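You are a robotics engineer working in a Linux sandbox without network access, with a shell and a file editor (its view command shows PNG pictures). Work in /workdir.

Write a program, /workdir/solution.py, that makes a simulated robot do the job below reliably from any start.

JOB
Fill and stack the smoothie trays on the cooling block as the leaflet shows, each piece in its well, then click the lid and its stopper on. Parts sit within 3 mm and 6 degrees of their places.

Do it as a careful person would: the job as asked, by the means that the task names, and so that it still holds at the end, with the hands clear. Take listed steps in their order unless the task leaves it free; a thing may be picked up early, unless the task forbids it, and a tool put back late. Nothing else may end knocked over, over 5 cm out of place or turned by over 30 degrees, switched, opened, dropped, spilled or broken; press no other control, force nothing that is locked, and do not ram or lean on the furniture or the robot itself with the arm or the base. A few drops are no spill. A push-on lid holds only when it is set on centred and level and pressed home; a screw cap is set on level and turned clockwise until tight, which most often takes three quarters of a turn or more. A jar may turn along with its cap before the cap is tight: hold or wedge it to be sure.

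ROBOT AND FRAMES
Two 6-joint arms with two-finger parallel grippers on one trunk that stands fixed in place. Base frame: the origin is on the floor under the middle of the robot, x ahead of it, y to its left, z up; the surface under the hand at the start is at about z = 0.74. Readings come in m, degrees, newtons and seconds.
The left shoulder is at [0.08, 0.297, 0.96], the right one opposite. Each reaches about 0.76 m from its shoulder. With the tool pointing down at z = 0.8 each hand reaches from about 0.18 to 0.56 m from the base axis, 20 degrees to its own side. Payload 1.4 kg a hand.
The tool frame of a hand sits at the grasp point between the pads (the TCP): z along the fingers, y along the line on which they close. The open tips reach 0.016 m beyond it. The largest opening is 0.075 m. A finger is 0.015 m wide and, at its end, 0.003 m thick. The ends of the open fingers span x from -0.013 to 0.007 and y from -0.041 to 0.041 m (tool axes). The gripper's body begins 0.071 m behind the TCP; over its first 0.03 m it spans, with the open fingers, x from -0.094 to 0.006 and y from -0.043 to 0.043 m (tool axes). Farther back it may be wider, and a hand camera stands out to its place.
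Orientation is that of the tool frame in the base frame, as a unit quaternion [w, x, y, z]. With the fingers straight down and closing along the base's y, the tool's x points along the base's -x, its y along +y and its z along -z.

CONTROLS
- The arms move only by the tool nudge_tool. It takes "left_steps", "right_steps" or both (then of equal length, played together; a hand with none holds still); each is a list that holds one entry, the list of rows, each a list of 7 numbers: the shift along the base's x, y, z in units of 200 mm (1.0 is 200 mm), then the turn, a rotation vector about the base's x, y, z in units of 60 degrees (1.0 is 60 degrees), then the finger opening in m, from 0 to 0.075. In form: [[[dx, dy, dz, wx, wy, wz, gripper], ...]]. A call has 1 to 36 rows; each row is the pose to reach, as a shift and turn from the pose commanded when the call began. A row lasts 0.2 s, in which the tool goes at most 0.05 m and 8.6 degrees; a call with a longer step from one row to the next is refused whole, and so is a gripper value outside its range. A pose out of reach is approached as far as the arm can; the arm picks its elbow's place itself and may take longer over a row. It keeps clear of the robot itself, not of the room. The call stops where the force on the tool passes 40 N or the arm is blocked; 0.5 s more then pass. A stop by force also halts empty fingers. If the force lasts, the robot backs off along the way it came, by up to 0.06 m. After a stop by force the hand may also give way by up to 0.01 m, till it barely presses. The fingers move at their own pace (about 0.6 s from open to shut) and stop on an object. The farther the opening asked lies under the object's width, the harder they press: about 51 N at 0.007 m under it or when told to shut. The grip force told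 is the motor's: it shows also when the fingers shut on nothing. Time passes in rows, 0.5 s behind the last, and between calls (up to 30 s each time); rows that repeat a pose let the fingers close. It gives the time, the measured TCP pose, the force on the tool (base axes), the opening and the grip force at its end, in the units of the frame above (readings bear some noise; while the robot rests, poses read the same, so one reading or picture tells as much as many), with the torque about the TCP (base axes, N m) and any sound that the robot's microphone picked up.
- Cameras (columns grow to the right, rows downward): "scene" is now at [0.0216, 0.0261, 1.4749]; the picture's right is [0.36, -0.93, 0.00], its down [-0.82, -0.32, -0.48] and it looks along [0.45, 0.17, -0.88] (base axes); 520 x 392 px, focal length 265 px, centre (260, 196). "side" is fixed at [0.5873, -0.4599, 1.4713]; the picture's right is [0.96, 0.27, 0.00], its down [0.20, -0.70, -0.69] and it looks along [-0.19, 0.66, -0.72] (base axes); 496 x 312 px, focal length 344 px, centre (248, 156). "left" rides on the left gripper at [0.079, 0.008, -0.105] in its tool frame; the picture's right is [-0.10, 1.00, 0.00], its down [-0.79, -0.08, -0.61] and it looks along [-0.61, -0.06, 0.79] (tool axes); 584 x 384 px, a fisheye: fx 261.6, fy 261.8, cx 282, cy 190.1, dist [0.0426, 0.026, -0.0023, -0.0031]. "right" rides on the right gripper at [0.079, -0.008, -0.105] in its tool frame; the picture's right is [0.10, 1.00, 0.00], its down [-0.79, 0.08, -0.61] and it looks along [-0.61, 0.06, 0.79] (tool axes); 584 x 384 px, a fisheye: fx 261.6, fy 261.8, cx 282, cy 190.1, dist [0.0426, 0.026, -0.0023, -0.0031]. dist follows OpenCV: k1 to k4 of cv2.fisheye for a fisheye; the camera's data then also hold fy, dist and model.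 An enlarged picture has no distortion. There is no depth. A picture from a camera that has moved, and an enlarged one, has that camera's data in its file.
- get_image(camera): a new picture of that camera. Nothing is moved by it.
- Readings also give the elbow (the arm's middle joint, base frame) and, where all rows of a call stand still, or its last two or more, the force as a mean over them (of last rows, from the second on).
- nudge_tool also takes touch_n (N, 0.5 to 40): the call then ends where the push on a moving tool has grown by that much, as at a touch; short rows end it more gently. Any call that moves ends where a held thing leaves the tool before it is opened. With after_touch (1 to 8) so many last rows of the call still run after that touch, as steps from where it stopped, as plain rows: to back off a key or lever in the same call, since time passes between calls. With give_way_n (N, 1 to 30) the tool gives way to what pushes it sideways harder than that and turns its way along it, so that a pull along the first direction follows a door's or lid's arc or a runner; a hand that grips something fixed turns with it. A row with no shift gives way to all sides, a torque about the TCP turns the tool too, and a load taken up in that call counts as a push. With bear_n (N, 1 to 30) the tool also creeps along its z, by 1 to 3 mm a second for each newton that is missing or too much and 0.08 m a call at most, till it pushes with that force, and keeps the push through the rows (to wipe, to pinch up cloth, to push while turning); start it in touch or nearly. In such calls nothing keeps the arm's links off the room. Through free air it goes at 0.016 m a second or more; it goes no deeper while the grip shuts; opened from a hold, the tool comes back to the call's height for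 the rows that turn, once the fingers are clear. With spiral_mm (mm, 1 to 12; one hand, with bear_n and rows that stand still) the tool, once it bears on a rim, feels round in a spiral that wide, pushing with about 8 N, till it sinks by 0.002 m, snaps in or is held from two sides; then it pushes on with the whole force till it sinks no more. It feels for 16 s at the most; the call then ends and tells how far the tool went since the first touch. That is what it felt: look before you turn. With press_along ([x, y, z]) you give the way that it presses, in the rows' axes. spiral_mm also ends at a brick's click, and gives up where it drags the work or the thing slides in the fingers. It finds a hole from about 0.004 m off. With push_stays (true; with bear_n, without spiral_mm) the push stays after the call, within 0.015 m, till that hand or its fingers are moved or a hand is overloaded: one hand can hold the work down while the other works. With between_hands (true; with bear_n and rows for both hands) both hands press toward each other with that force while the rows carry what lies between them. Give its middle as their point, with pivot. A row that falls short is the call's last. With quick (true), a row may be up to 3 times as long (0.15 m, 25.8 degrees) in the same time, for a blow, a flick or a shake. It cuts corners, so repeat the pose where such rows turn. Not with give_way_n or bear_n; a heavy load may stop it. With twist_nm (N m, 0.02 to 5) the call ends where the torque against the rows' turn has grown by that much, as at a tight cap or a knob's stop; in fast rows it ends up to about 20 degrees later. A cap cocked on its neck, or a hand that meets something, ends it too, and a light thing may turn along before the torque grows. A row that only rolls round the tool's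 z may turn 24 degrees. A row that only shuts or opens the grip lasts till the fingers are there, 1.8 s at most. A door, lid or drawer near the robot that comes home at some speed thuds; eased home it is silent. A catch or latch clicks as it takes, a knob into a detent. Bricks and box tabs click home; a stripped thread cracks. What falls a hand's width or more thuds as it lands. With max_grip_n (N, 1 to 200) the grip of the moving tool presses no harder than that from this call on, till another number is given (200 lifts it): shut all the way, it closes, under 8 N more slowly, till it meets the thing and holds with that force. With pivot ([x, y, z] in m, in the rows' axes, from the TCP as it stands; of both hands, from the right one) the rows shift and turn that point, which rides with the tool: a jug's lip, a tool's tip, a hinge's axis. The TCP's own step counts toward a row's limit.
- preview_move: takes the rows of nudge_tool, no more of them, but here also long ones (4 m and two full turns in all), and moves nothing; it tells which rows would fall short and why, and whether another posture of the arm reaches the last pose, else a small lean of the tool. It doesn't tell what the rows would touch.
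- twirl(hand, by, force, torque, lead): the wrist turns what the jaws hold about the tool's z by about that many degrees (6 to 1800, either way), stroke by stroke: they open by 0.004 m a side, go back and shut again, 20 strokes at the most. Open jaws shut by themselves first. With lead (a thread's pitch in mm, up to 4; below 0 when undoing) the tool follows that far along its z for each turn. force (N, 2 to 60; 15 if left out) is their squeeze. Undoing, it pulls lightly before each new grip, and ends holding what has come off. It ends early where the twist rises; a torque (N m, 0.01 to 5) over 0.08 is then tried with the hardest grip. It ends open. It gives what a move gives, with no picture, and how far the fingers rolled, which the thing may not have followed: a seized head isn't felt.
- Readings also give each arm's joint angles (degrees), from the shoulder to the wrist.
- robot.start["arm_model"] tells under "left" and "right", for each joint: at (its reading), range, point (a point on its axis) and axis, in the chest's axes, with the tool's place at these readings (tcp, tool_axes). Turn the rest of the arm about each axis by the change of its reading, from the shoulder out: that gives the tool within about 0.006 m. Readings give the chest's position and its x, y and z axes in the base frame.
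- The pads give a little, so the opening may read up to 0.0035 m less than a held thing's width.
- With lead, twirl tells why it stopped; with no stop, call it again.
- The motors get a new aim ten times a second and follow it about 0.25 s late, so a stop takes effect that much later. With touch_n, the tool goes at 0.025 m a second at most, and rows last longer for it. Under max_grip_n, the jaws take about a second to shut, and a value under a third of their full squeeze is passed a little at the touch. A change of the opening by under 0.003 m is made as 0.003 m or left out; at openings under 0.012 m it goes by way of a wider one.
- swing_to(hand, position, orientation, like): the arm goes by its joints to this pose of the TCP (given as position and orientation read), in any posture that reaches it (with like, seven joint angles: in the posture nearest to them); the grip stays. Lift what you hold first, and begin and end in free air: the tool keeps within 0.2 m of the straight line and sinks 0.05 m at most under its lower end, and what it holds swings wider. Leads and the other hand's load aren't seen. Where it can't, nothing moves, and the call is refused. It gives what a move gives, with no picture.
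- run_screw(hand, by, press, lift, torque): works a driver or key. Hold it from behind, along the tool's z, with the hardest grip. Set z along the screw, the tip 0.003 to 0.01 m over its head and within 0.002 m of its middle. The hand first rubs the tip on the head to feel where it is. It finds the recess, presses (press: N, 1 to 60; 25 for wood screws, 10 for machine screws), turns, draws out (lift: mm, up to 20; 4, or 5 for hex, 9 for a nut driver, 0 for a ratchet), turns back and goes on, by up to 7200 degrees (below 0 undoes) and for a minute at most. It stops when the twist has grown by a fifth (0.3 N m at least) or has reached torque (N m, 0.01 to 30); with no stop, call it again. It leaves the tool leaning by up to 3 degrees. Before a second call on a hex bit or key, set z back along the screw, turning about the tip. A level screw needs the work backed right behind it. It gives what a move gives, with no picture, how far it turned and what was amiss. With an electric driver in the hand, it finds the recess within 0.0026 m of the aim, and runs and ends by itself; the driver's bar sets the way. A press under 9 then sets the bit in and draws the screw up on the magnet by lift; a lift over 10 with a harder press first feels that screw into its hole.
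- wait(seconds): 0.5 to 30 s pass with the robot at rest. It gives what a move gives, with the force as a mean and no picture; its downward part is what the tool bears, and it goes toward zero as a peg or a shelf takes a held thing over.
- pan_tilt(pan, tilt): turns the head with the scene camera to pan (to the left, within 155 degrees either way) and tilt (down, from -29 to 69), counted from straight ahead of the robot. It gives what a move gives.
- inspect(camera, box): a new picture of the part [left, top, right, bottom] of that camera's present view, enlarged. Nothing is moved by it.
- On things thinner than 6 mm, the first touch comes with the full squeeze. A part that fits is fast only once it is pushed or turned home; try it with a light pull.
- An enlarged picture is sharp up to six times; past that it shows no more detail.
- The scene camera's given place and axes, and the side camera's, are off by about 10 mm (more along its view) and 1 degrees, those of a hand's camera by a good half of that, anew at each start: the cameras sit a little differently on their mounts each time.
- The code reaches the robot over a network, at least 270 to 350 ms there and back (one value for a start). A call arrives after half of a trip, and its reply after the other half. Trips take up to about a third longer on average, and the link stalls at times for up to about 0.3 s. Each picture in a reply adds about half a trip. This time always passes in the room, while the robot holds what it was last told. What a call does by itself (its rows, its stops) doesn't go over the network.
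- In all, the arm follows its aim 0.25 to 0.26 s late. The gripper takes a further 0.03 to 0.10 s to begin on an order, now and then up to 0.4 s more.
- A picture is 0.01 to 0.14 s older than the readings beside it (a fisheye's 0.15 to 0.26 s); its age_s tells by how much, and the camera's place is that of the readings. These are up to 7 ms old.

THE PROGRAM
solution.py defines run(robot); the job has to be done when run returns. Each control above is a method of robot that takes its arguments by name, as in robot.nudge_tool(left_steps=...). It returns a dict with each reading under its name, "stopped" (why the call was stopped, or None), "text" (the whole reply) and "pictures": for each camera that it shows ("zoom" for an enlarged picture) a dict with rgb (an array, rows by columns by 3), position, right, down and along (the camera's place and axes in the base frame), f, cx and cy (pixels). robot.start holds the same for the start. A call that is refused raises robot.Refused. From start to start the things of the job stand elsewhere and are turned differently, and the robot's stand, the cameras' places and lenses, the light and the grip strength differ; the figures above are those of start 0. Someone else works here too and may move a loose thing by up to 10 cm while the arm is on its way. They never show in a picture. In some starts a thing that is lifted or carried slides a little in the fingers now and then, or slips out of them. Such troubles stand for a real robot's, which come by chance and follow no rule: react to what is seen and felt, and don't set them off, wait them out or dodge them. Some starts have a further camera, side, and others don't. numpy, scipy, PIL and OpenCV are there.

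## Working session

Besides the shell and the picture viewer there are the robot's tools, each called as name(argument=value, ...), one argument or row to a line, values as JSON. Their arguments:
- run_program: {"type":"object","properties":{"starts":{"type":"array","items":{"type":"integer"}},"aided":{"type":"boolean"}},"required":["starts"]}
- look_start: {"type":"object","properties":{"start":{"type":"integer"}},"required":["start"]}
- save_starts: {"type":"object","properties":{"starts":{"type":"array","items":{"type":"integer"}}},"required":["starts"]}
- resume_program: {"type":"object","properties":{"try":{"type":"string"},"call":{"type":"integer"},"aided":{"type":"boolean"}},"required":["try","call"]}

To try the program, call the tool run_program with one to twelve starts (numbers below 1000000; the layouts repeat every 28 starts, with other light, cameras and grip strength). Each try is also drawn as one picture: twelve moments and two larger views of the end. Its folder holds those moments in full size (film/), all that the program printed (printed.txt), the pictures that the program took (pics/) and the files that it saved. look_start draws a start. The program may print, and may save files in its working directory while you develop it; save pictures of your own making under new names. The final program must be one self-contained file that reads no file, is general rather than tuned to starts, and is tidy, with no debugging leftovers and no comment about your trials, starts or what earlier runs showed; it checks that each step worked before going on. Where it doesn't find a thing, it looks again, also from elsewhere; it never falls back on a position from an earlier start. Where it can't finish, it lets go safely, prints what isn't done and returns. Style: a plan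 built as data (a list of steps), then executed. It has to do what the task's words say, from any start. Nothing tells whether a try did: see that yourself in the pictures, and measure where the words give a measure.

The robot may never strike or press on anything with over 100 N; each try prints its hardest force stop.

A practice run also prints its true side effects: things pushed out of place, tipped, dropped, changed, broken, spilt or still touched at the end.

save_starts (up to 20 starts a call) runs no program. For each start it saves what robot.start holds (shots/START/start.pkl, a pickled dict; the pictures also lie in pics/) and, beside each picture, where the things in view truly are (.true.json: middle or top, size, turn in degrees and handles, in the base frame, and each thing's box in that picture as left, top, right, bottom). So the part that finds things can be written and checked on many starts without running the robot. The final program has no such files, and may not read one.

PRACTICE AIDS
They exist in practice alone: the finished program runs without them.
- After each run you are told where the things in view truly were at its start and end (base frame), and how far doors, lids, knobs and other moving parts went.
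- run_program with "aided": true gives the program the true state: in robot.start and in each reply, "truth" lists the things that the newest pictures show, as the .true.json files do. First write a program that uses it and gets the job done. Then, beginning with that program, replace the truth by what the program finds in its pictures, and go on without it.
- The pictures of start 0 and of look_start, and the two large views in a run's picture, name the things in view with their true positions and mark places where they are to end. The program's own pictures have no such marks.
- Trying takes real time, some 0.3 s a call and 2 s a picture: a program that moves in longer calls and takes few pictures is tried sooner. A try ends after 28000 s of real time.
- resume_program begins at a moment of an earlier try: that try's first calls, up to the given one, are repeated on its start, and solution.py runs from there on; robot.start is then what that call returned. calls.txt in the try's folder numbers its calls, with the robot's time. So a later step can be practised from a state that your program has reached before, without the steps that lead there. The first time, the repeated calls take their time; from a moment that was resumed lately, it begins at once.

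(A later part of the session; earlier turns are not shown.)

View /workdir/v/a.png

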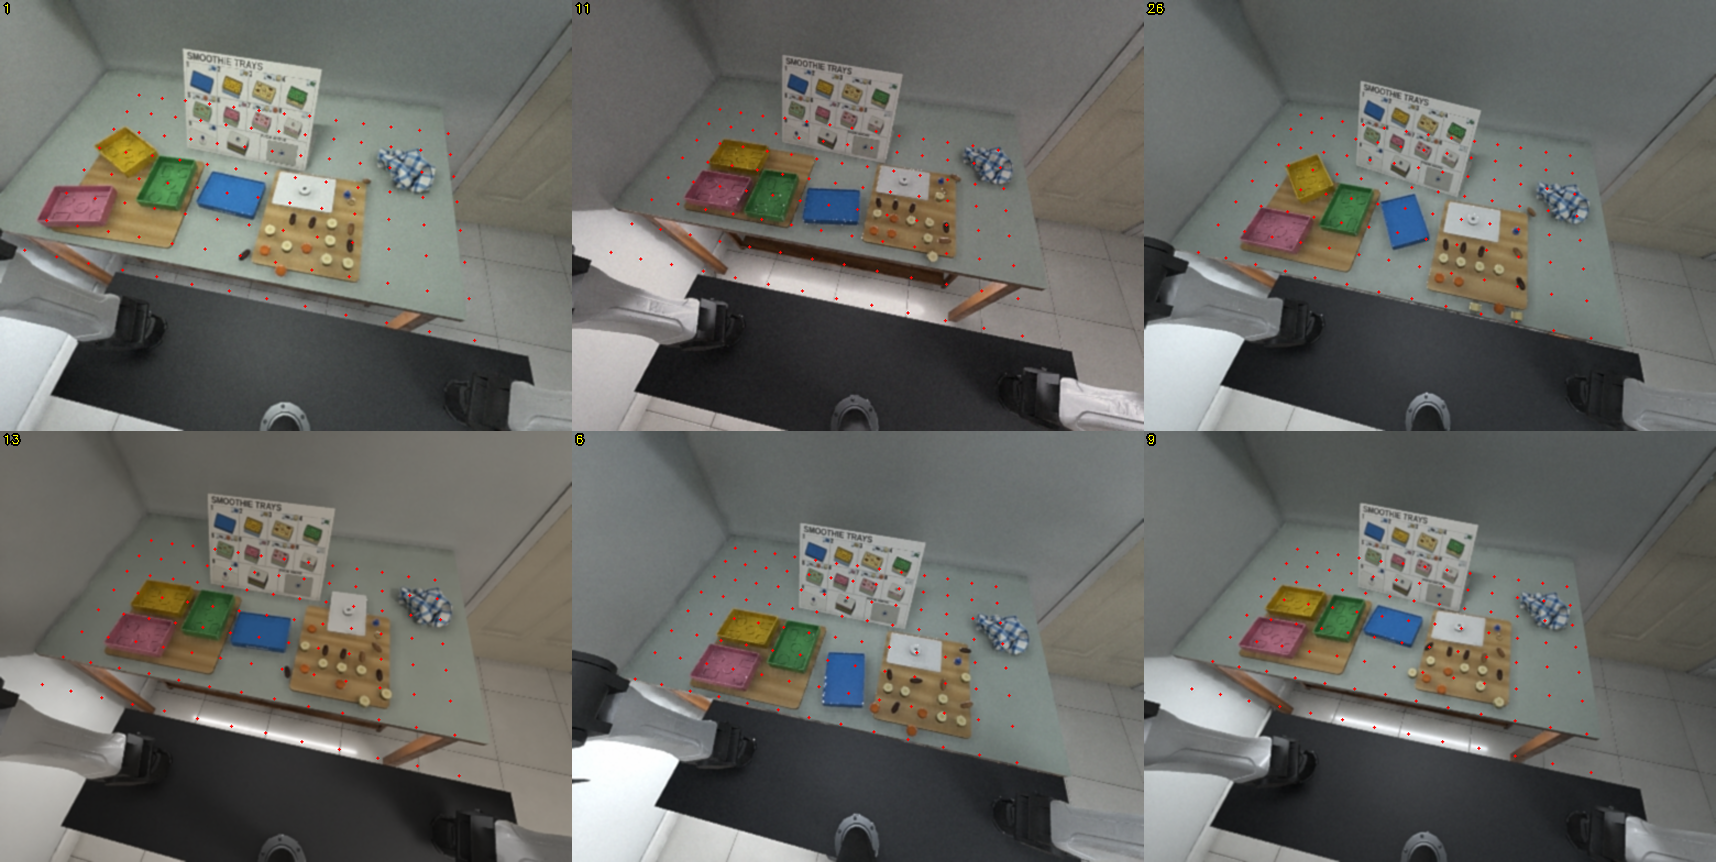

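```bash
cd /workdir; ls; wc src/* tools/*; ls runs | tail -30
```

```text
pics
runs
shots
solution.py
src
start0
tools
v
   98   405  3245 src/a_base.py
   92   467  3985 src/b_parts.py
  291  1735 14263 src/c_vision.py
  100   665  5125 src/d_chain.py
   24    52  1579 tools/col.py
   41    78  2509 tools/e1.py
   56   143  3182 tools/e2.py
   19    39   957 tools/e3.py
    7    16   218 tools/e4.py
   18    56  1020 tools/e5.py
   18    49   942 tools/e6.py
   13    25   621 tools/e7.py
   12    50   611 tools/e8.py
  120   306  6806 tools/kin0.py
   55   185  3927 tools/lib.py
   15    55   816 tools/mont.py
    3    23   202 tools/r
   14    51   808 tools/summ.py
   19    60  1190 tools/t1.py
   37   115  2238 tools/t2.py
   35   112  2291 tools/t3.py
   40   156  2612 tools/t4.py
   30   134  2570 tools/t5.py
   26    64  1062 tools/v0.py
 1183  5041 62779 total
002_start1
004_start0
005_start0
006_start1
006_start15
007_start1
007_start10
007_start11
007_start12
007_start15
007_start2
007_start21
007_start23
007_start26
007_start27
007_start7
007_start8
008_start13
008_start3
008_start4
008_start6
008_start9
009_start4
009_start9
010_start4
010_start9
011_start4
011_start9
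```

```bash
cd /workdir; cat src/a_base.py src/b_parts.py
```

```text
"""Fill and stack the smoothie trays on the cooling block, then click the lid and its stopper on.

The head camera finds the parts by fitting their shapes to picture edges. Each arm is calibrated
against those parts with its hand camera, and every grasp and placement is aimed and checked by sight.
Poses are 4x4 matrices; lengths are in metres and angles in radians unless a name says otherwise.
"""
from collections import namedtuple
from dataclasses import dataclass, field
from itertools import product

import cv2
import numpy as np
from numpy.linalg import inv, norm
from scipy import ndimage
from scipy.optimize import least_squares
from scipy.spatial.transform import Rotation

DEG = np.pi / 180
X, Y, Z = np.eye(3)


class Setback(Exception):
    """A step did not work out; it may be tried again after a fresh look."""


# ---------------------------------------------------------------- geometry

def rotation(vectors):
    vectors = np.array(vectors, float)
    return Rotation.from_rotvec(vectors.reshape(-1, 3)).as_matrix().reshape(*vectors.shape, 3)


def rotvec(matrix):
    return Rotation.from_matrix(matrix[..., :3, :3]).as_rotvec()


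def frame(position=(0, 0, 0), axes=np.eye(3)):
    pose = np.zeros((*np.broadcast_shapes(np.shape(position)[:-1], np.shape(axes)[:-2]), 4, 4))
    pose[..., :3, :3], pose[..., :3, 3], pose[..., 3, 3] = axes, position, 1
    return pose


def turn(axis, angle):
    return frame(axes=rotation(np.multiply.outer(angle, axis)))


def moved(pose, shift=(0, 0, 0), spin=(0, 0, 0)):
    """The pose shifted, and turned about its own origin, in the outer frame's axes."""
    return frame(pose[..., :3, 3] + shift, rotation(spin) @ pose[..., :3, :3])


def difference(target, pose):
    """The shift and spin that take pose to target."""
    return target[..., :3, 3] - pose[..., :3, 3], rotvec(target @ inv(pose))


def transform(pose, points):
    return np.asarray(points) @ pose[:3, :3].T + pose[:3, 3]


def tilt_of(pose):
    return np.arccos(np.clip(np.abs(pose[..., 2, 2]), 0, 1))


def yaw_of(pose):
    return np.arctan2(pose[1, 0], pose[0, 0])


def level(position, yaw=0.0):
    return frame(position, rotation(Z * yaw))


def unit(vectors):
    return vectors / np.maximum(norm(vectors, axis=-1, keepdims=True), 1e-12)


def circle(radius, z, centre=(0, 0), count=24):
    """Points and outward normals of a level circle."""
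    angles = np.arange(count) * 2 * np.pi / count
    normals = np.c_[np.cos(angles), np.sin(angles), np.zeros(count)]
    return normals * radius + [*centre, z], normals


def rectangle(half, corner, z, centre=(0, 0), spacing=0.005):
    """Points and outward normals of the straight sides of a level rectangle with rounded corners."""
    points, normals = [], []
    for normal in (X, Y, -X, -Y):
        along = np.cross(Z, normal)
        length = np.abs(along[:2]) @ half - corner
        for step in np.linspace(-length, length, int(2 * length / spacing) + 1):
            points.append(normal * (np.abs(normal[:2]) @ half) + along * step + [*centre, z])
            normals.append(normal)
    return np.array(points), np.array(normals)


def lathe(profile, count=24):
    return np.vstack([circle(radius, z, count=count)[0] for radius, z in profile])


# ---------------------------------------------------------------- the parts

TABLE_Z = 0.74
BOARD_Z = TABLE_Z + 0.010
RIM_HALF = np.array([0.090, 0.0625])
WALL = 0.003
BLOCK_HEIGHT = 0.030
TRAY_HEIGHT = 0.036
WELL_RIDGE_Z = -0.0253
WELLS = {"middle": (0, 0), "round 1": (-0.052, 0.027), "round 2": (0.052, -0.027),
         "long 1": (0.050, 0.029), "long 2": (-0.050, -0.029)}
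LID_HEIGHT = 0.007
KNOB_RADIUS, KNOB_HEIGHT, HOLE_RADIUS = 0.019, 0.014, 0.0062

# Each material lies along a streak in (log R/G, log G/B), counted from the table's colour: end, end, width.
COLOURS = {
    "grey": ((-0.01, 0.01), (0.08, -0.06), 0.05),
    "wood": ((0.16, 0.22), (0.29, 0.48), 0.035),
    "banana": ((0.08, 0.17), (0.14, 0.42), 0.04),
    "nut": ((0.27, 0.22), (0.42, 0.41), 0.04),
    "apricot": ((0.56, 0.48), (0.68, 1.08), 0.08),
    "date": ((0.22, 0.0), (0.46, 0.12), 0.055),
    "pink": ((0.30, -0.13), (0.75, -0.24), 0.08),
    "yellow": ((0.22, 0.72), (0.33, 1.85), 0.08),
    "green": ((-0.20, 0.20), (-0.67, 0.66), 0.09),
    "blue": ((-0.20, -0.33), (-0.80, -0.62), 0.12),
}


@dataclass(eq=False)
class Shape:
    """A part's look: convex solids seen by their outline, or level edges that are bright on their inner side."""
    colour: str
    radius: float
    solids: list = field(default_factory=list)
    edges: list = field(default_factory=list)


def inward(edge):
    return edge[0], -edge[1]


def rim_edges():
    return [rectangle(RIM_HALF, 0.008, 0), inward(rectangle(RIM_HALF - WALL, 0.006, 0))]


def well_edges():
    edges = []
    for name, centre in WELLS.items():
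        if name.startswith("long"):
            edges += [rectangle((0.0240, 0.0140), 0.006, WELL_RIDGE_Z, centre, 0.007),
                      inward(rectangle((0.0218, 0.0118), 0.004, WELL_RIDGE_Z, centre, 0.007))]
        else:
            edges += [circle(0.0194, WELL_RIDGE_Z, centre, 16), inward(circle(0.0172, WELL_RIDGE_Z, centre, 16))]
    return edges


def mirrored(profile):
    return profile + [(radius, -z) for radius, z in profile if z]


OBLONG = np.array([(x, size * side * y, size * z) for side in (1, -1)
                   for size, x in mirrored([(1, 0), (0.96, 0.006), (0.82, 0.0146), (0.39, 0.020)])
                   for y, z in mirrored([(0.010, 0.0005), (0.0072, 0.0055), (0.003, 0.008)])])
SHAPES = {
    "block": Shape("blue", 0.11, edges=rim_edges()),
    "yellow tray": Shape("yellow", 0.11, edges=rim_edges() + well_edges()),
    "green tray": Shape("green", 0.11, edges=rim_edges() + well_edges()),
    "pink tray": Shape("pink", 0.11, edges=rim_edges() + well_edges()),
    "lid": Shape("grey", 0.11, edges=[rectangle(RIM_HALF, 0.008, 0, spacing=0.003), circle(KNOB_RADIUS, KNOB_HEIGHT - 0.001),
                                      inward(circle(HOLE_RADIUS, KNOB_HEIGHT - 0.0008))]),
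    "banana": Shape("banana", 0.018, [lathe(mirrored([(0.0149, 0.0077), (0.0132, 0.010)]))]),
    "apricot": Shape("apricot", 0.017, [lathe(mirrored([(0.0152, 0.001), (0.0145, 0.0038), (0.011, 0.008)]))]),
    "date": Shape("date", 0.021, [OBLONG]),
    "nut": Shape("nut", 0.021, [OBLONG]),
    "stopper": Shape("blue", 0.016, [lathe([(0.0108, 0), (0.0108, 0.0032), (0.0071, 0.0052)]),
                                     lathe([(0.0071, 0.003), (0.0068, 0.015), (0.006, 0.0157)])]),
}

# Cross-sections of a finger in the tool frame: z, least x, greatest x, inner and outer face beyond the pad.
FINGER = np.array([(0.016, -0.0054, 0.0060, 0.0, 0.00275), (-0.0118, -0.0298, 0.0065, 0.00016, 0.0074),
                   (-0.044, -0.058, 0.0070, 0.00036, 0.0204), (-0.058, -0.092, 0.0070, 0.0004, 0.027)])
TIPS = np.array([0, 0, 0.016])
PALM = np.array(list(product((-0.094, 0.007), (-0.047, 0.047), (-0.087, -0.054))))


def finger_solids(gap, sections=FINGER):
    rings = [[(x, gap / 2 + y, z) for x in (low, high) for y in faces] for z, low, high, *faces in sections]
    return [np.vstack(pair) * [1, side, 1] for pair in zip(rings, rings[1:]) for side in (1, -1)]
```

```bash
cd /workdir; cat src/c_vision.py src/d_chain.py
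```

```text
# ---------------------------------------------------------------- seeing

Fit = namedtuple("Fit", "pose support covariance")


def chroma(rgb):
    logs = np.log(rgb + 8)
    return logs[..., :2] - logs[..., 1:]


def colour_distance(tone, colour):
    start, end, width = COLOURS[colour]
    streak = np.subtract(end, start)
    offset = tone - start
    share = np.clip(offset @ streak / (streak @ streak), 0, 1)
    return norm(offset - share[..., None] * streak, axis=-1) / width


class View:
    """An enlarged (distortion-free) picture, its camera's pose and the table's colour in that camera."""

    def __init__(self, picture, pose, cast):
        self.rgb = cv2.GaussianBlur(picture["rgb"].astype(np.float32), (0, 0), 0.7)
        self.focal = picture["f"]
        self.centre = np.array([picture["cx"], picture["cy"]]) - 0.5
        self.pose = pose
        self.cast = cast
        self.hidden = np.zeros(self.rgb.shape[:2], bool)

    def project(self, points):
        local = transform(inv(self.pose), points)
        return local[..., :2] / np.maximum(local[..., 2:], 0.005) * self.focal + self.centre

    def rays(self, pixels):
        flat = (np.asarray(pixels, float) - self.centre) / self.focal
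        return np.concatenate([flat, np.ones_like(flat[..., :1])], -1) @ self.pose[:3, :3].T

    def on_plane(self, pixels, z):
        rays = self.rays(pixels)
        return self.pose[:3, 3] + rays * (z - self.pose[2, 3]) / rays[..., 2:]

    def scale(self, point):
        """Pixels per metre at a point."""
        return self.focal / max(transform(inv(self.pose), point)[2], 0.03)

    def shows(self, pixels):
        height, width = self.hidden.shape
        columns, rows = np.round(pixels).astype(int).T
        inside = (columns > 2) & (rows > 2) & (columns < width - 3) & (rows < height - 3)
        return inside & ~self.hidden[rows.clip(0, height - 1), columns.clip(0, width - 1)]

    def sample(self, pixels):
        return cv2.remap(self.rgb, pixels.astype(np.float32), None, cv2.INTER_LINEAR, borderMode=cv2.BORDER_REPLICATE)

    def likeness(self, rgb, colour):
        if colour == "dark":
            return np.ones(rgb.shape[:-1])
        return 1 / (1 + (colour_distance(chroma(rgb) - self.cast, colour) / 1.3) ** 4)

    def mask(self, colour, blur=0.8):
        return (self.likeness(cv2.GaussianBlur(self.rgb, (0, 0), blur), colour) > 0.5) & ~self.hidden

    def cover(self, solids, pose=np.eye(4)):
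        """The pixels that convex solids at this pose take up."""
        covered = np.zeros(self.hidden.shape, np.uint8)
        for solid in solids:
            pixels = np.round(self.project(transform(pose, solid)).clip(-3e4, 3e4)).astype(np.int32)
            cv2.fillConvexPoly(covered, cv2.convexHull(pixels), 1)
        return covered > 0


def outline_samples(view, solids, pose, spacing):
    """Points along the joint outline of convex solids, with their outward normals in the picture."""
    hulls = []
    for solid in solids:
        corners = transform(pose, solid)
        pixels = view.project(corners)
        order = cv2.convexHull(pixels.astype(np.float32), returnPoints=False)[:, 0]
        sides = np.roll(pixels[order], -1, 0) - pixels[order]
        hulls.append((corners[order], pixels[order], unit(sides[:, ::-1] * [1, -1]), norm(sides, axis=1)))
    points, normals = [], []
    for hull in hulls:
        corners, _, outward, lengths = hull
        ends = np.cumsum(lengths)
        marks = np.arange(0, ends[-1], max(spacing * view.scale(pose[:3, 3]), 1.5))
        side = np.searchsorted(ends, marks, "right")
        share = ((ends[side] - marks) / lengths[side])[:, None]
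        spots = corners[side] * share + np.roll(corners, -1, 0)[side] * (1 - share)
        free = np.ones(len(spots), bool)
        for other in hulls:
            if other is not hull:
                free &= ((view.project(spots)[:, None] - other[1]) * other[2]).sum(-1).max(1) > 1
        points.append(spots[free])
        normals.append(outward[side][free])
    return np.vstack(points), np.vstack(normals)


def edge_samples(view, edges, pose):
    """Points along level edges that no wall hides, with their outward normals in the picture."""
    local, outward = (np.vstack(part) for part in zip(*edges))
    eye = inv(pose)[:3] @ view.pose[:, 3]
    at_rim = local + (eye - local) * (local[:, 2:] / (local[:, 2:] - eye[2]))
    seen = (local[:, 2] >= 0) | (np.abs(at_rim[:, :2]) < RIM_HALF - 2 * WALL).all(1)
    local, outward = local[seen], outward[seen]
    pixels = view.project(transform(pose, local))
    along = unit(view.project(transform(pose, local + 1e-4 * np.cross(outward, Z))) - pixels)
    return transform(pose, local), along[:, ::-1] * [1, -1]


def edge_candidates(view, shape, pixels, normals, reach, flank, keep=5):
    """For each sample the likeliest offsets of the shape's edge along its normal, and their weights."""
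    steps = np.linspace(-reach, reach, int(np.clip(4 * reach, 17, 101)))
    spots = pixels[:, None] + normals[:, None] * steps[:, None]
    along = normals[:, None, ::-1] * [1, -1]

    def colour_at(step):
        return sum(view.sample(spots + step * normals[:, None] + side * flank * along) for side in (-0.8, 0, 0.8)) / 3

    before, behind = colour_at(-0.8), colour_at(0.8)
    slope = norm(before - behind, axis=-1)
    rise, fall = slope - np.roll(slope, 1, 1), slope - np.roll(slope, -1, 1)
    peaks = (rise >= 0) & (fall > 0)
    peaks[:, [0, -1]] = False
    inner, outer = colour_at(-flank)[peaks], colour_at(flank)[peaks]
    contrast = 1 - 0.92 * view.likeness(outer, shape.colour)
    brighter = (before - behind).sum(-1)[peaks] > 0
    if shape.edges or shape.colour == "dark":
        contrast = np.maximum(contrast, brighter == bool(shape.edges))
    weights = np.zeros(slope.shape)
    weights[peaks] = (np.tanh((slope[peaks] / (0.05 * inner.mean(-1) + 2)) ** 2)
                      * view.likeness(inner, shape.colour) * contrast)
    offsets = steps + peaks * (steps[1] - steps[0]) * 0.5 * (rise - fall) / (np.abs(rise + fall) + 1e-6)
    best = np.argsort(-weights, axis=1)[:, :keep]
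    return np.take_along_axis(offsets, best, 1), np.take_along_axis(weights, best, 1)


def edge_terms(view, shape, pose, reach):
    """What one view offers to a fit: how each edge sample moves with the pose, and its candidates."""
    if shape.edges:
        points, normals = edge_samples(view, shape.edges, pose)
    else:
        points, normals = outline_samples(view, shape.solids, pose, 0.0012)
    pixels = view.project(points)
    shown = view.shows(pixels)
    if shown.sum() < 8:
        return None
    points, normals, pixels = points[shown], normals[shown], pixels[shown]
    scale = view.scale(pose[:3, 3])
    by_shift = np.stack([((view.project(points + 1e-5 * axis) - pixels) * normals).sum(1) for axis in (X, Y, Z)], 1) * 1e5
    jacobian = np.hstack([by_shift, np.cross(points - pose[:3, 3], by_shift)])
    noise = max(0.5, scale * (0.00015 if shape.edges else 0.00025))
    reach = max(reach * scale, 4 * noise)
    offsets, weights = edge_candidates(view, shape, pixels, normals, reach, np.clip(0.0008 * scale, 1.5, 3.5))
    return jacobian, normals, offsets, weights, reach, noise


def best_change(terms, stiffness, gone, guesses):
    """From several guesses, climb to the change of pose that brings most samples onto a candidate edge."""
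    changes = guesses
    for width in np.geomspace(0.35, 0.08, 8):
        system, pull, support = np.diag(stiffness)[None], -stiffness * gone, 0
        for jacobian, offsets, weights, reach, noise in terms:
            sigma = max(width * reach, noise)
            near = weights * np.exp(-0.5 * np.minimum(((offsets - (changes @ jacobian.T)[..., None]) / sigma) ** 2, 60))
            total = near.sum(-1) + 1e-9
            trust = total / (total + 0.3) / (2 * sigma) ** 2
            system = system + jacobian.T @ (jacobian * trust[..., None])
            pull = pull + (trust * (near * offsets).sum(-1) / total) @ jacobian
            support = support + near.max(-1).mean(-1) / len(terms)
        changes = np.linalg.solve(system, pull[..., None])[..., 0]
    best = np.argmax(support - 0.005 * (gone + changes) ** 2 @ stiffness)
    return changes[best], float(support[best]), system[best]


def fit(views, shape, start, freedom, reach, slack=0.0015):
    """Fit a shape's pose to the edges in some views.

    freedom: how far the pose may lie from start (three shifts, three spins); reach: how far edges are sought;
    slack: how far the views after the first may be displaced. support is the share of edges that were found.
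    """
    pose, count = start, 4 + 2 * len(views)
    freedom = np.r_[freedom, [slack] * (count - 6)]
    lever = np.r_[1, 1, 1, [shape.radius] * 3, [1] * (count - 6)]
    step, support, system = np.zeros(count), 0.0, None
    scatter = np.random.default_rng(0).normal(size=(24, count)) * (np.arange(24) > 0)[:, None]
    for reach in [reach * 0.4 ** k for k in range(6) if k < 2 or reach * 0.4 ** k > 0.0007] + [0]:
        terms = []
        for index, view in enumerate(views):
            centre, shift = view.centre, np.zeros((2, count))
            if index:
                shift[:, 4 + 2 * index:6 + 2 * index] = view.scale(pose[:3, 3]) * np.eye(2)
            view.centre = centre + shift @ step
            term = edge_terms(view, shape, pose, reach)
            view.centre = centre
            if term:
                terms.append((np.pad(term[0], ((0, 0), (0, count - 6))) + term[1] @ shift, *term[2:]))
        if not terms:
            return Fit(pose, 0.0, np.diag(freedom[:6] ** 2))
        guesses = scatter[:24 if reach > 0.0025 else 1] * np.minimum(freedom, 0.4 * reach / lever)
        gone = np.r_[np.concatenate(difference(pose, start)), step[6:]]
        change, support, system = best_change(terms, freedom ** -2, gone, guesses)
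        pose, step = moved(pose, change[:3], change[3:6]), step + change
    return Fit(pose, support, inv(system)[:6, :6])


def freedom(shift, tilt, yaw, height=None):
    return np.array([shift, shift, shift if height is None else height, tilt * DEG, tilt * DEG, yaw * DEG])


def blobs(mask, opening=3):
    """The pixels of each patch of a mask, largest first."""
    disc = cv2.getStructuringElement(cv2.MORPH_ELLIPSE, (opening, opening))
    labels, _ = ndimage.label(cv2.morphologyEx(mask.astype(np.uint8), cv2.MORPH_OPEN, disc))
    found = [np.argwhere(labels[box] == index + 1)[:, ::-1] + [box[1].start, box[0].start]
             for index, box in enumerate(ndimage.find_objects(labels))]
    return sorted(found, key=len, reverse=True)


def box_solid(depth):
    return np.array(list(product((-RIM_HALF[0], RIM_HALF[0]), (-RIM_HALF[1], RIM_HALF[1]), (-depth, 0))))


def match_box(view, pixels, top_z, depth):
    """The level pose of a tray-sized box that best covers these pixels, and their overlap."""
    patch = np.zeros(view.hidden.shape, bool)
    patch[pixels[:, 1], pixels[:, 0]] = True
    patch = ndimage.binary_fill_holes(patch)

    def overlap(guess):
        covered = view.cover([box_solid(depth)], level((*guess[:2], top_z), guess[2]))
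        return (covered & patch).sum() / (covered | patch).sum()

    middle = view.on_plane(pixels.mean(0), top_z - depth / 2)
    best = max((np.r_[middle[:2], yaw] for yaw in np.arange(0, 180, 10) * DEG), key=overlap)
    for step in (0.008, 0.008, 0.004, 0.004, 0.002, 0.002):
        for axis in (X, Y, 10 * Z):
            best = max((best, best + step * axis, best - step * axis), key=overlap)
    return level((*best[:2], top_z), best[2]), overlap(best)


def from_above(view, centre, half, z, cell):
    """The picture laid onto a level square of the world (rows along y, columns along x), and its points."""
    steps = np.arange(-half, half + cell / 2, cell)
    points = np.stack([*np.meshgrid(centre[0] + steps, centre[1] + steps), np.full((len(steps),) * 2, z)], -1)
    return view.sample(view.project(points)), points


def lid_guesses(view, centre, half, z, cell=0.0025, count=4):
    """Level poses at which a bright, colourless rectangle of the lid's size stands out."""
    rgb, points = from_above(view, centre, half, z, cell)
    pale = np.log(rgb.min(-1) + 8) + 0.2 * view.likeness(rgb, "grey")
    long, short = np.round(RIM_HALF / cell).astype(int)
    found = []
    for degrees in range(0, 180, 3):
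        warp = cv2.getRotationMatrix2D(((len(pale) - 1) / 2,) * 2, degrees, 1)
        turned = cv2.warpAffine(pale, warp, pale.shape, borderMode=cv2.BORDER_REPLICATE)
        score = 1
        for axis, offset, window in ((1, long, (1, 2 * short)), (0, short, (2 * long, 1))):
            drop = np.roll(turned, 1, axis) - np.roll(turned, -1, axis)
            for sign in (1, -1):
                side = cv2.blur(np.tanh(sign * drop / 0.15), window).clip(0, 1)
                score = score * (0.1 + np.roll(side, -sign * offset, axis))
        _, best, _, spot = cv2.minMaxLoc(score)
        column, row = np.round(cv2.invertAffineTransform(warp) @ [*spot, 1]).astype(int).clip(0, len(pale) - 1)
        found.append((best, level(points[row, column], degrees * DEG)))
    return [pose for _, pose in sorted(found, key=lambda entry: -entry[0])[:count]]


def commonest_tone(tones, tone):
    """The densest spot among the tones around the given one."""
    for width in np.geomspace(0.08, 0.02, 16):
        tone = np.average(tones, 0, np.exp(-0.5 * (norm(tones - tone, axis=1) / width) ** 2) + 1e-12)
    return tone


def cast_like(view, overview):
    """The table's colour in one camera, from the places that a camera of known cast sees too."""
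    height, width = view.hidden.shape
    pixels = np.mgrid[4:width:8, 4:height:8].reshape(2, -1).T
    pixels = pixels[view.shows(pixels)]
    others = overview.project(view.on_plane(pixels, BOARD_Z))
    here, there = view.sample(pixels[None])[0], overview.sample(others[None])[0]
    plain = overview.shows(others) & (overview.likeness(there, "grey") > 0.5) & (here.max(1) < 250)
    return overview.cast + commonest_tone(chroma(here[plain]) - chroma(there[plain]), np.zeros(2))


def camera_pose(picture):
    axes = np.c_[picture["right"], picture["down"], picture["along"]]
    return frame(picture["position"], rotation(rotvec(axes)))

# ---------------------------------------------------------------- an arm's links

# Joints: azimuth, shoulder, elbow, wrist, side, roll.
AZIMUTH, SHOULDER, ELBOW, WRIST, SIDE, ROLL = range(6)
LOWEST = np.array([-115, -25, 35, -85, -60, -114]) * DEG
HIGHEST = np.array([115, 85, 165, 85, 60, 114]) * DEG
ARM_BASES = {"left": (0.06, 0.3, 0.96), "right": (0.06, -0.3, 0.96)}
SHOULDER_OUT, UPPER_ARM, FOREARM, WRIST_LINK, HAND_LINK, TCP_ASIDE = 0.02, 0.264, 0.25224, 0.074, 0.1663, 0.044
FOREARM_BEND = 13.76 * DEG


def forward(joints):
    """Tool poses, from the arm's base, for joint angles."""
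    azimuth, shoulder, elbow, wrist, side, roll = np.moveaxis(np.asarray(joints)[..., None], -2, 0)
    pitch = shoulder + elbow + wrist
    links = ((UPPER_ARM, shoulder), (FOREARM, shoulder + elbow - FOREARM_BEND), (WRIST_LINK, pitch))
    reach = SHOULDER_OUT * X + sum(length * (np.sin(angle) * X + np.cos(angle) * Z) for length, angle in links)
    swing = rotation(azimuth * Z)
    axes = swing @ rotation(pitch * Y) @ rotation(-side * X) @ rotation(roll * Z)
    return frame((swing @ reach[..., None])[..., 0] + axes @ [TCP_ASIDE, 0, HAND_LINK], axes)


def inverse(poses):
    """Joint angles for tool poses; not a number where a pose is out of reach."""
    axes = poses[..., :3, :3]
    x, y, z = np.moveaxis(poses[..., :3, 3] - axes @ [TCP_ASIDE, 0, HAND_LINK], -1, 0)
    azimuth = np.arctan2(y, x)
    local = rotation(-azimuth[..., None] * Z) @ axes
    pitch = np.arctan2(local[..., 0, 2], local[..., 2, 2]) % (2 * np.pi)
    out, up = np.hypot(x, y) - SHOULDER_OUT - WRIST_LINK * np.sin(pitch), z - WRIST_LINK * np.cos(pitch)
    cosine = (out ** 2 + up ** 2 - UPPER_ARM ** 2 - FOREARM ** 2) / (2 * UPPER_ARM * FOREARM)
    bend = np.arccos(np.where(np.abs(cosine) <= 1, cosine, np.nan))
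    shoulder = np.arctan2(out, up) - np.arctan2(FOREARM * np.sin(bend), UPPER_ARM + FOREARM * cosine)
    elbow = bend + FOREARM_BEND
    return np.stack([azimuth, shoulder, elbow, pitch - shoulder - elbow, np.arcsin(local[..., 1, 2].clip(-1, 1)),
                     np.arctan2(local[..., 1, 0], local[..., 1, 1])], -1)


def joint_margin(joints):
    return np.nan_to_num(np.minimum(joints - LOWEST, HIGHEST - joints), nan=-1).min(-1)


def derivative(function, at, step=1e-5):
    here = function(at)
    return here, np.array([function(at + step * axis) - here for axis in np.eye(len(at))]).T / step


class Calibration:
    """Where the tool and its camera truly are for given motor readings, refined by every sighting."""

    # Joint zeros, base shift, base tilt, camera turn about the fingertips, sag of five links.
    TYPICAL = np.r_[[0] * 9, np.array([0, -0.95, 0, 0, 0, 0.45, 0.2, 0.4, 0.73, 0.93]) * DEG]
    SPREAD = np.r_[np.array([0.6, 0.25, 0.25, 2.6, 1.6, 2.6]) * DEG, 0.003, 0.003, 0.002,
                   np.array([0.25, 0.3, 0.25, 0.6, 0.15, 0.15, 0.15, 0.2, 0.2, 0.2]) * DEG]
    SHIFT_PER_WRIST_ZERO = 0.26

    def __init__(self, base, mount):
        self.base, self.mount = frame(base), mount
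        self.values, self.covariance = self.TYPICAL.copy(), np.diag(self.SPREAD ** 2)

    def stand(self, values):
        return moved(self.base, values[6:9] + self.SHIFT_PER_WRIST_ZERO * values[WRIST] * X, (*values[9:11], 0))

    @staticmethod
    def deviation(joints, values):
        _, shoulder, elbow, wrist, side, _ = np.moveaxis(joints, -1, 0)
        forearm, pitch, sag = np.sin(shoulder + elbow - FOREARM_BEND), shoulder + elbow + wrist, values[14:]
        return values[:6] + np.stack([0 * side, sag[0] * np.sin(shoulder) + sag[1] * forearm, sag[2] * forearm,
                                      sag[3] * np.sin(pitch), sag[4] * np.sin(side) * np.cos(pitch), 0 * side], -1)

    def tool(self, joints, values=None):
        values = self.values if values is None else values
        return self.stand(values) @ forward(joints + self.deviation(joints, values))

    def camera(self, joints, values=None):
        values = self.values if values is None else values
        return self.tool(joints, values) @ frame(TIPS, rotation(values[11:14])) @ frame(-TIPS) @ self.mount

    def joints(self, poses):
        true = inverse(inv(self.stand(self.values)) @ poses)
        return true - self.deviation(true - self.values[:6], self.values)

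    def learn(self, joints, seen, known, covariance):
        """Take in that a thing whose pose is known was seen so from the camera. False if that can't be."""
        def mismatch(values):
            return np.concatenate(difference(self.camera(joints, values) @ seen, known))

        values = self.values
        for _ in range(3):
            residual, jacobian = derivative(mismatch, values)
            residual = residual + jacobian @ (self.values - values)
            weight = inv(jacobian @ self.covariance @ jacobian.T + covariance)
            gain = self.covariance @ jacobian.T @ weight
            values = self.values - gain @ residual
        if residual @ weight @ residual > 30:
            return False
        self.values, self.covariance = values, self.covariance - gain @ jacobian @ self.covariance
        return True
```

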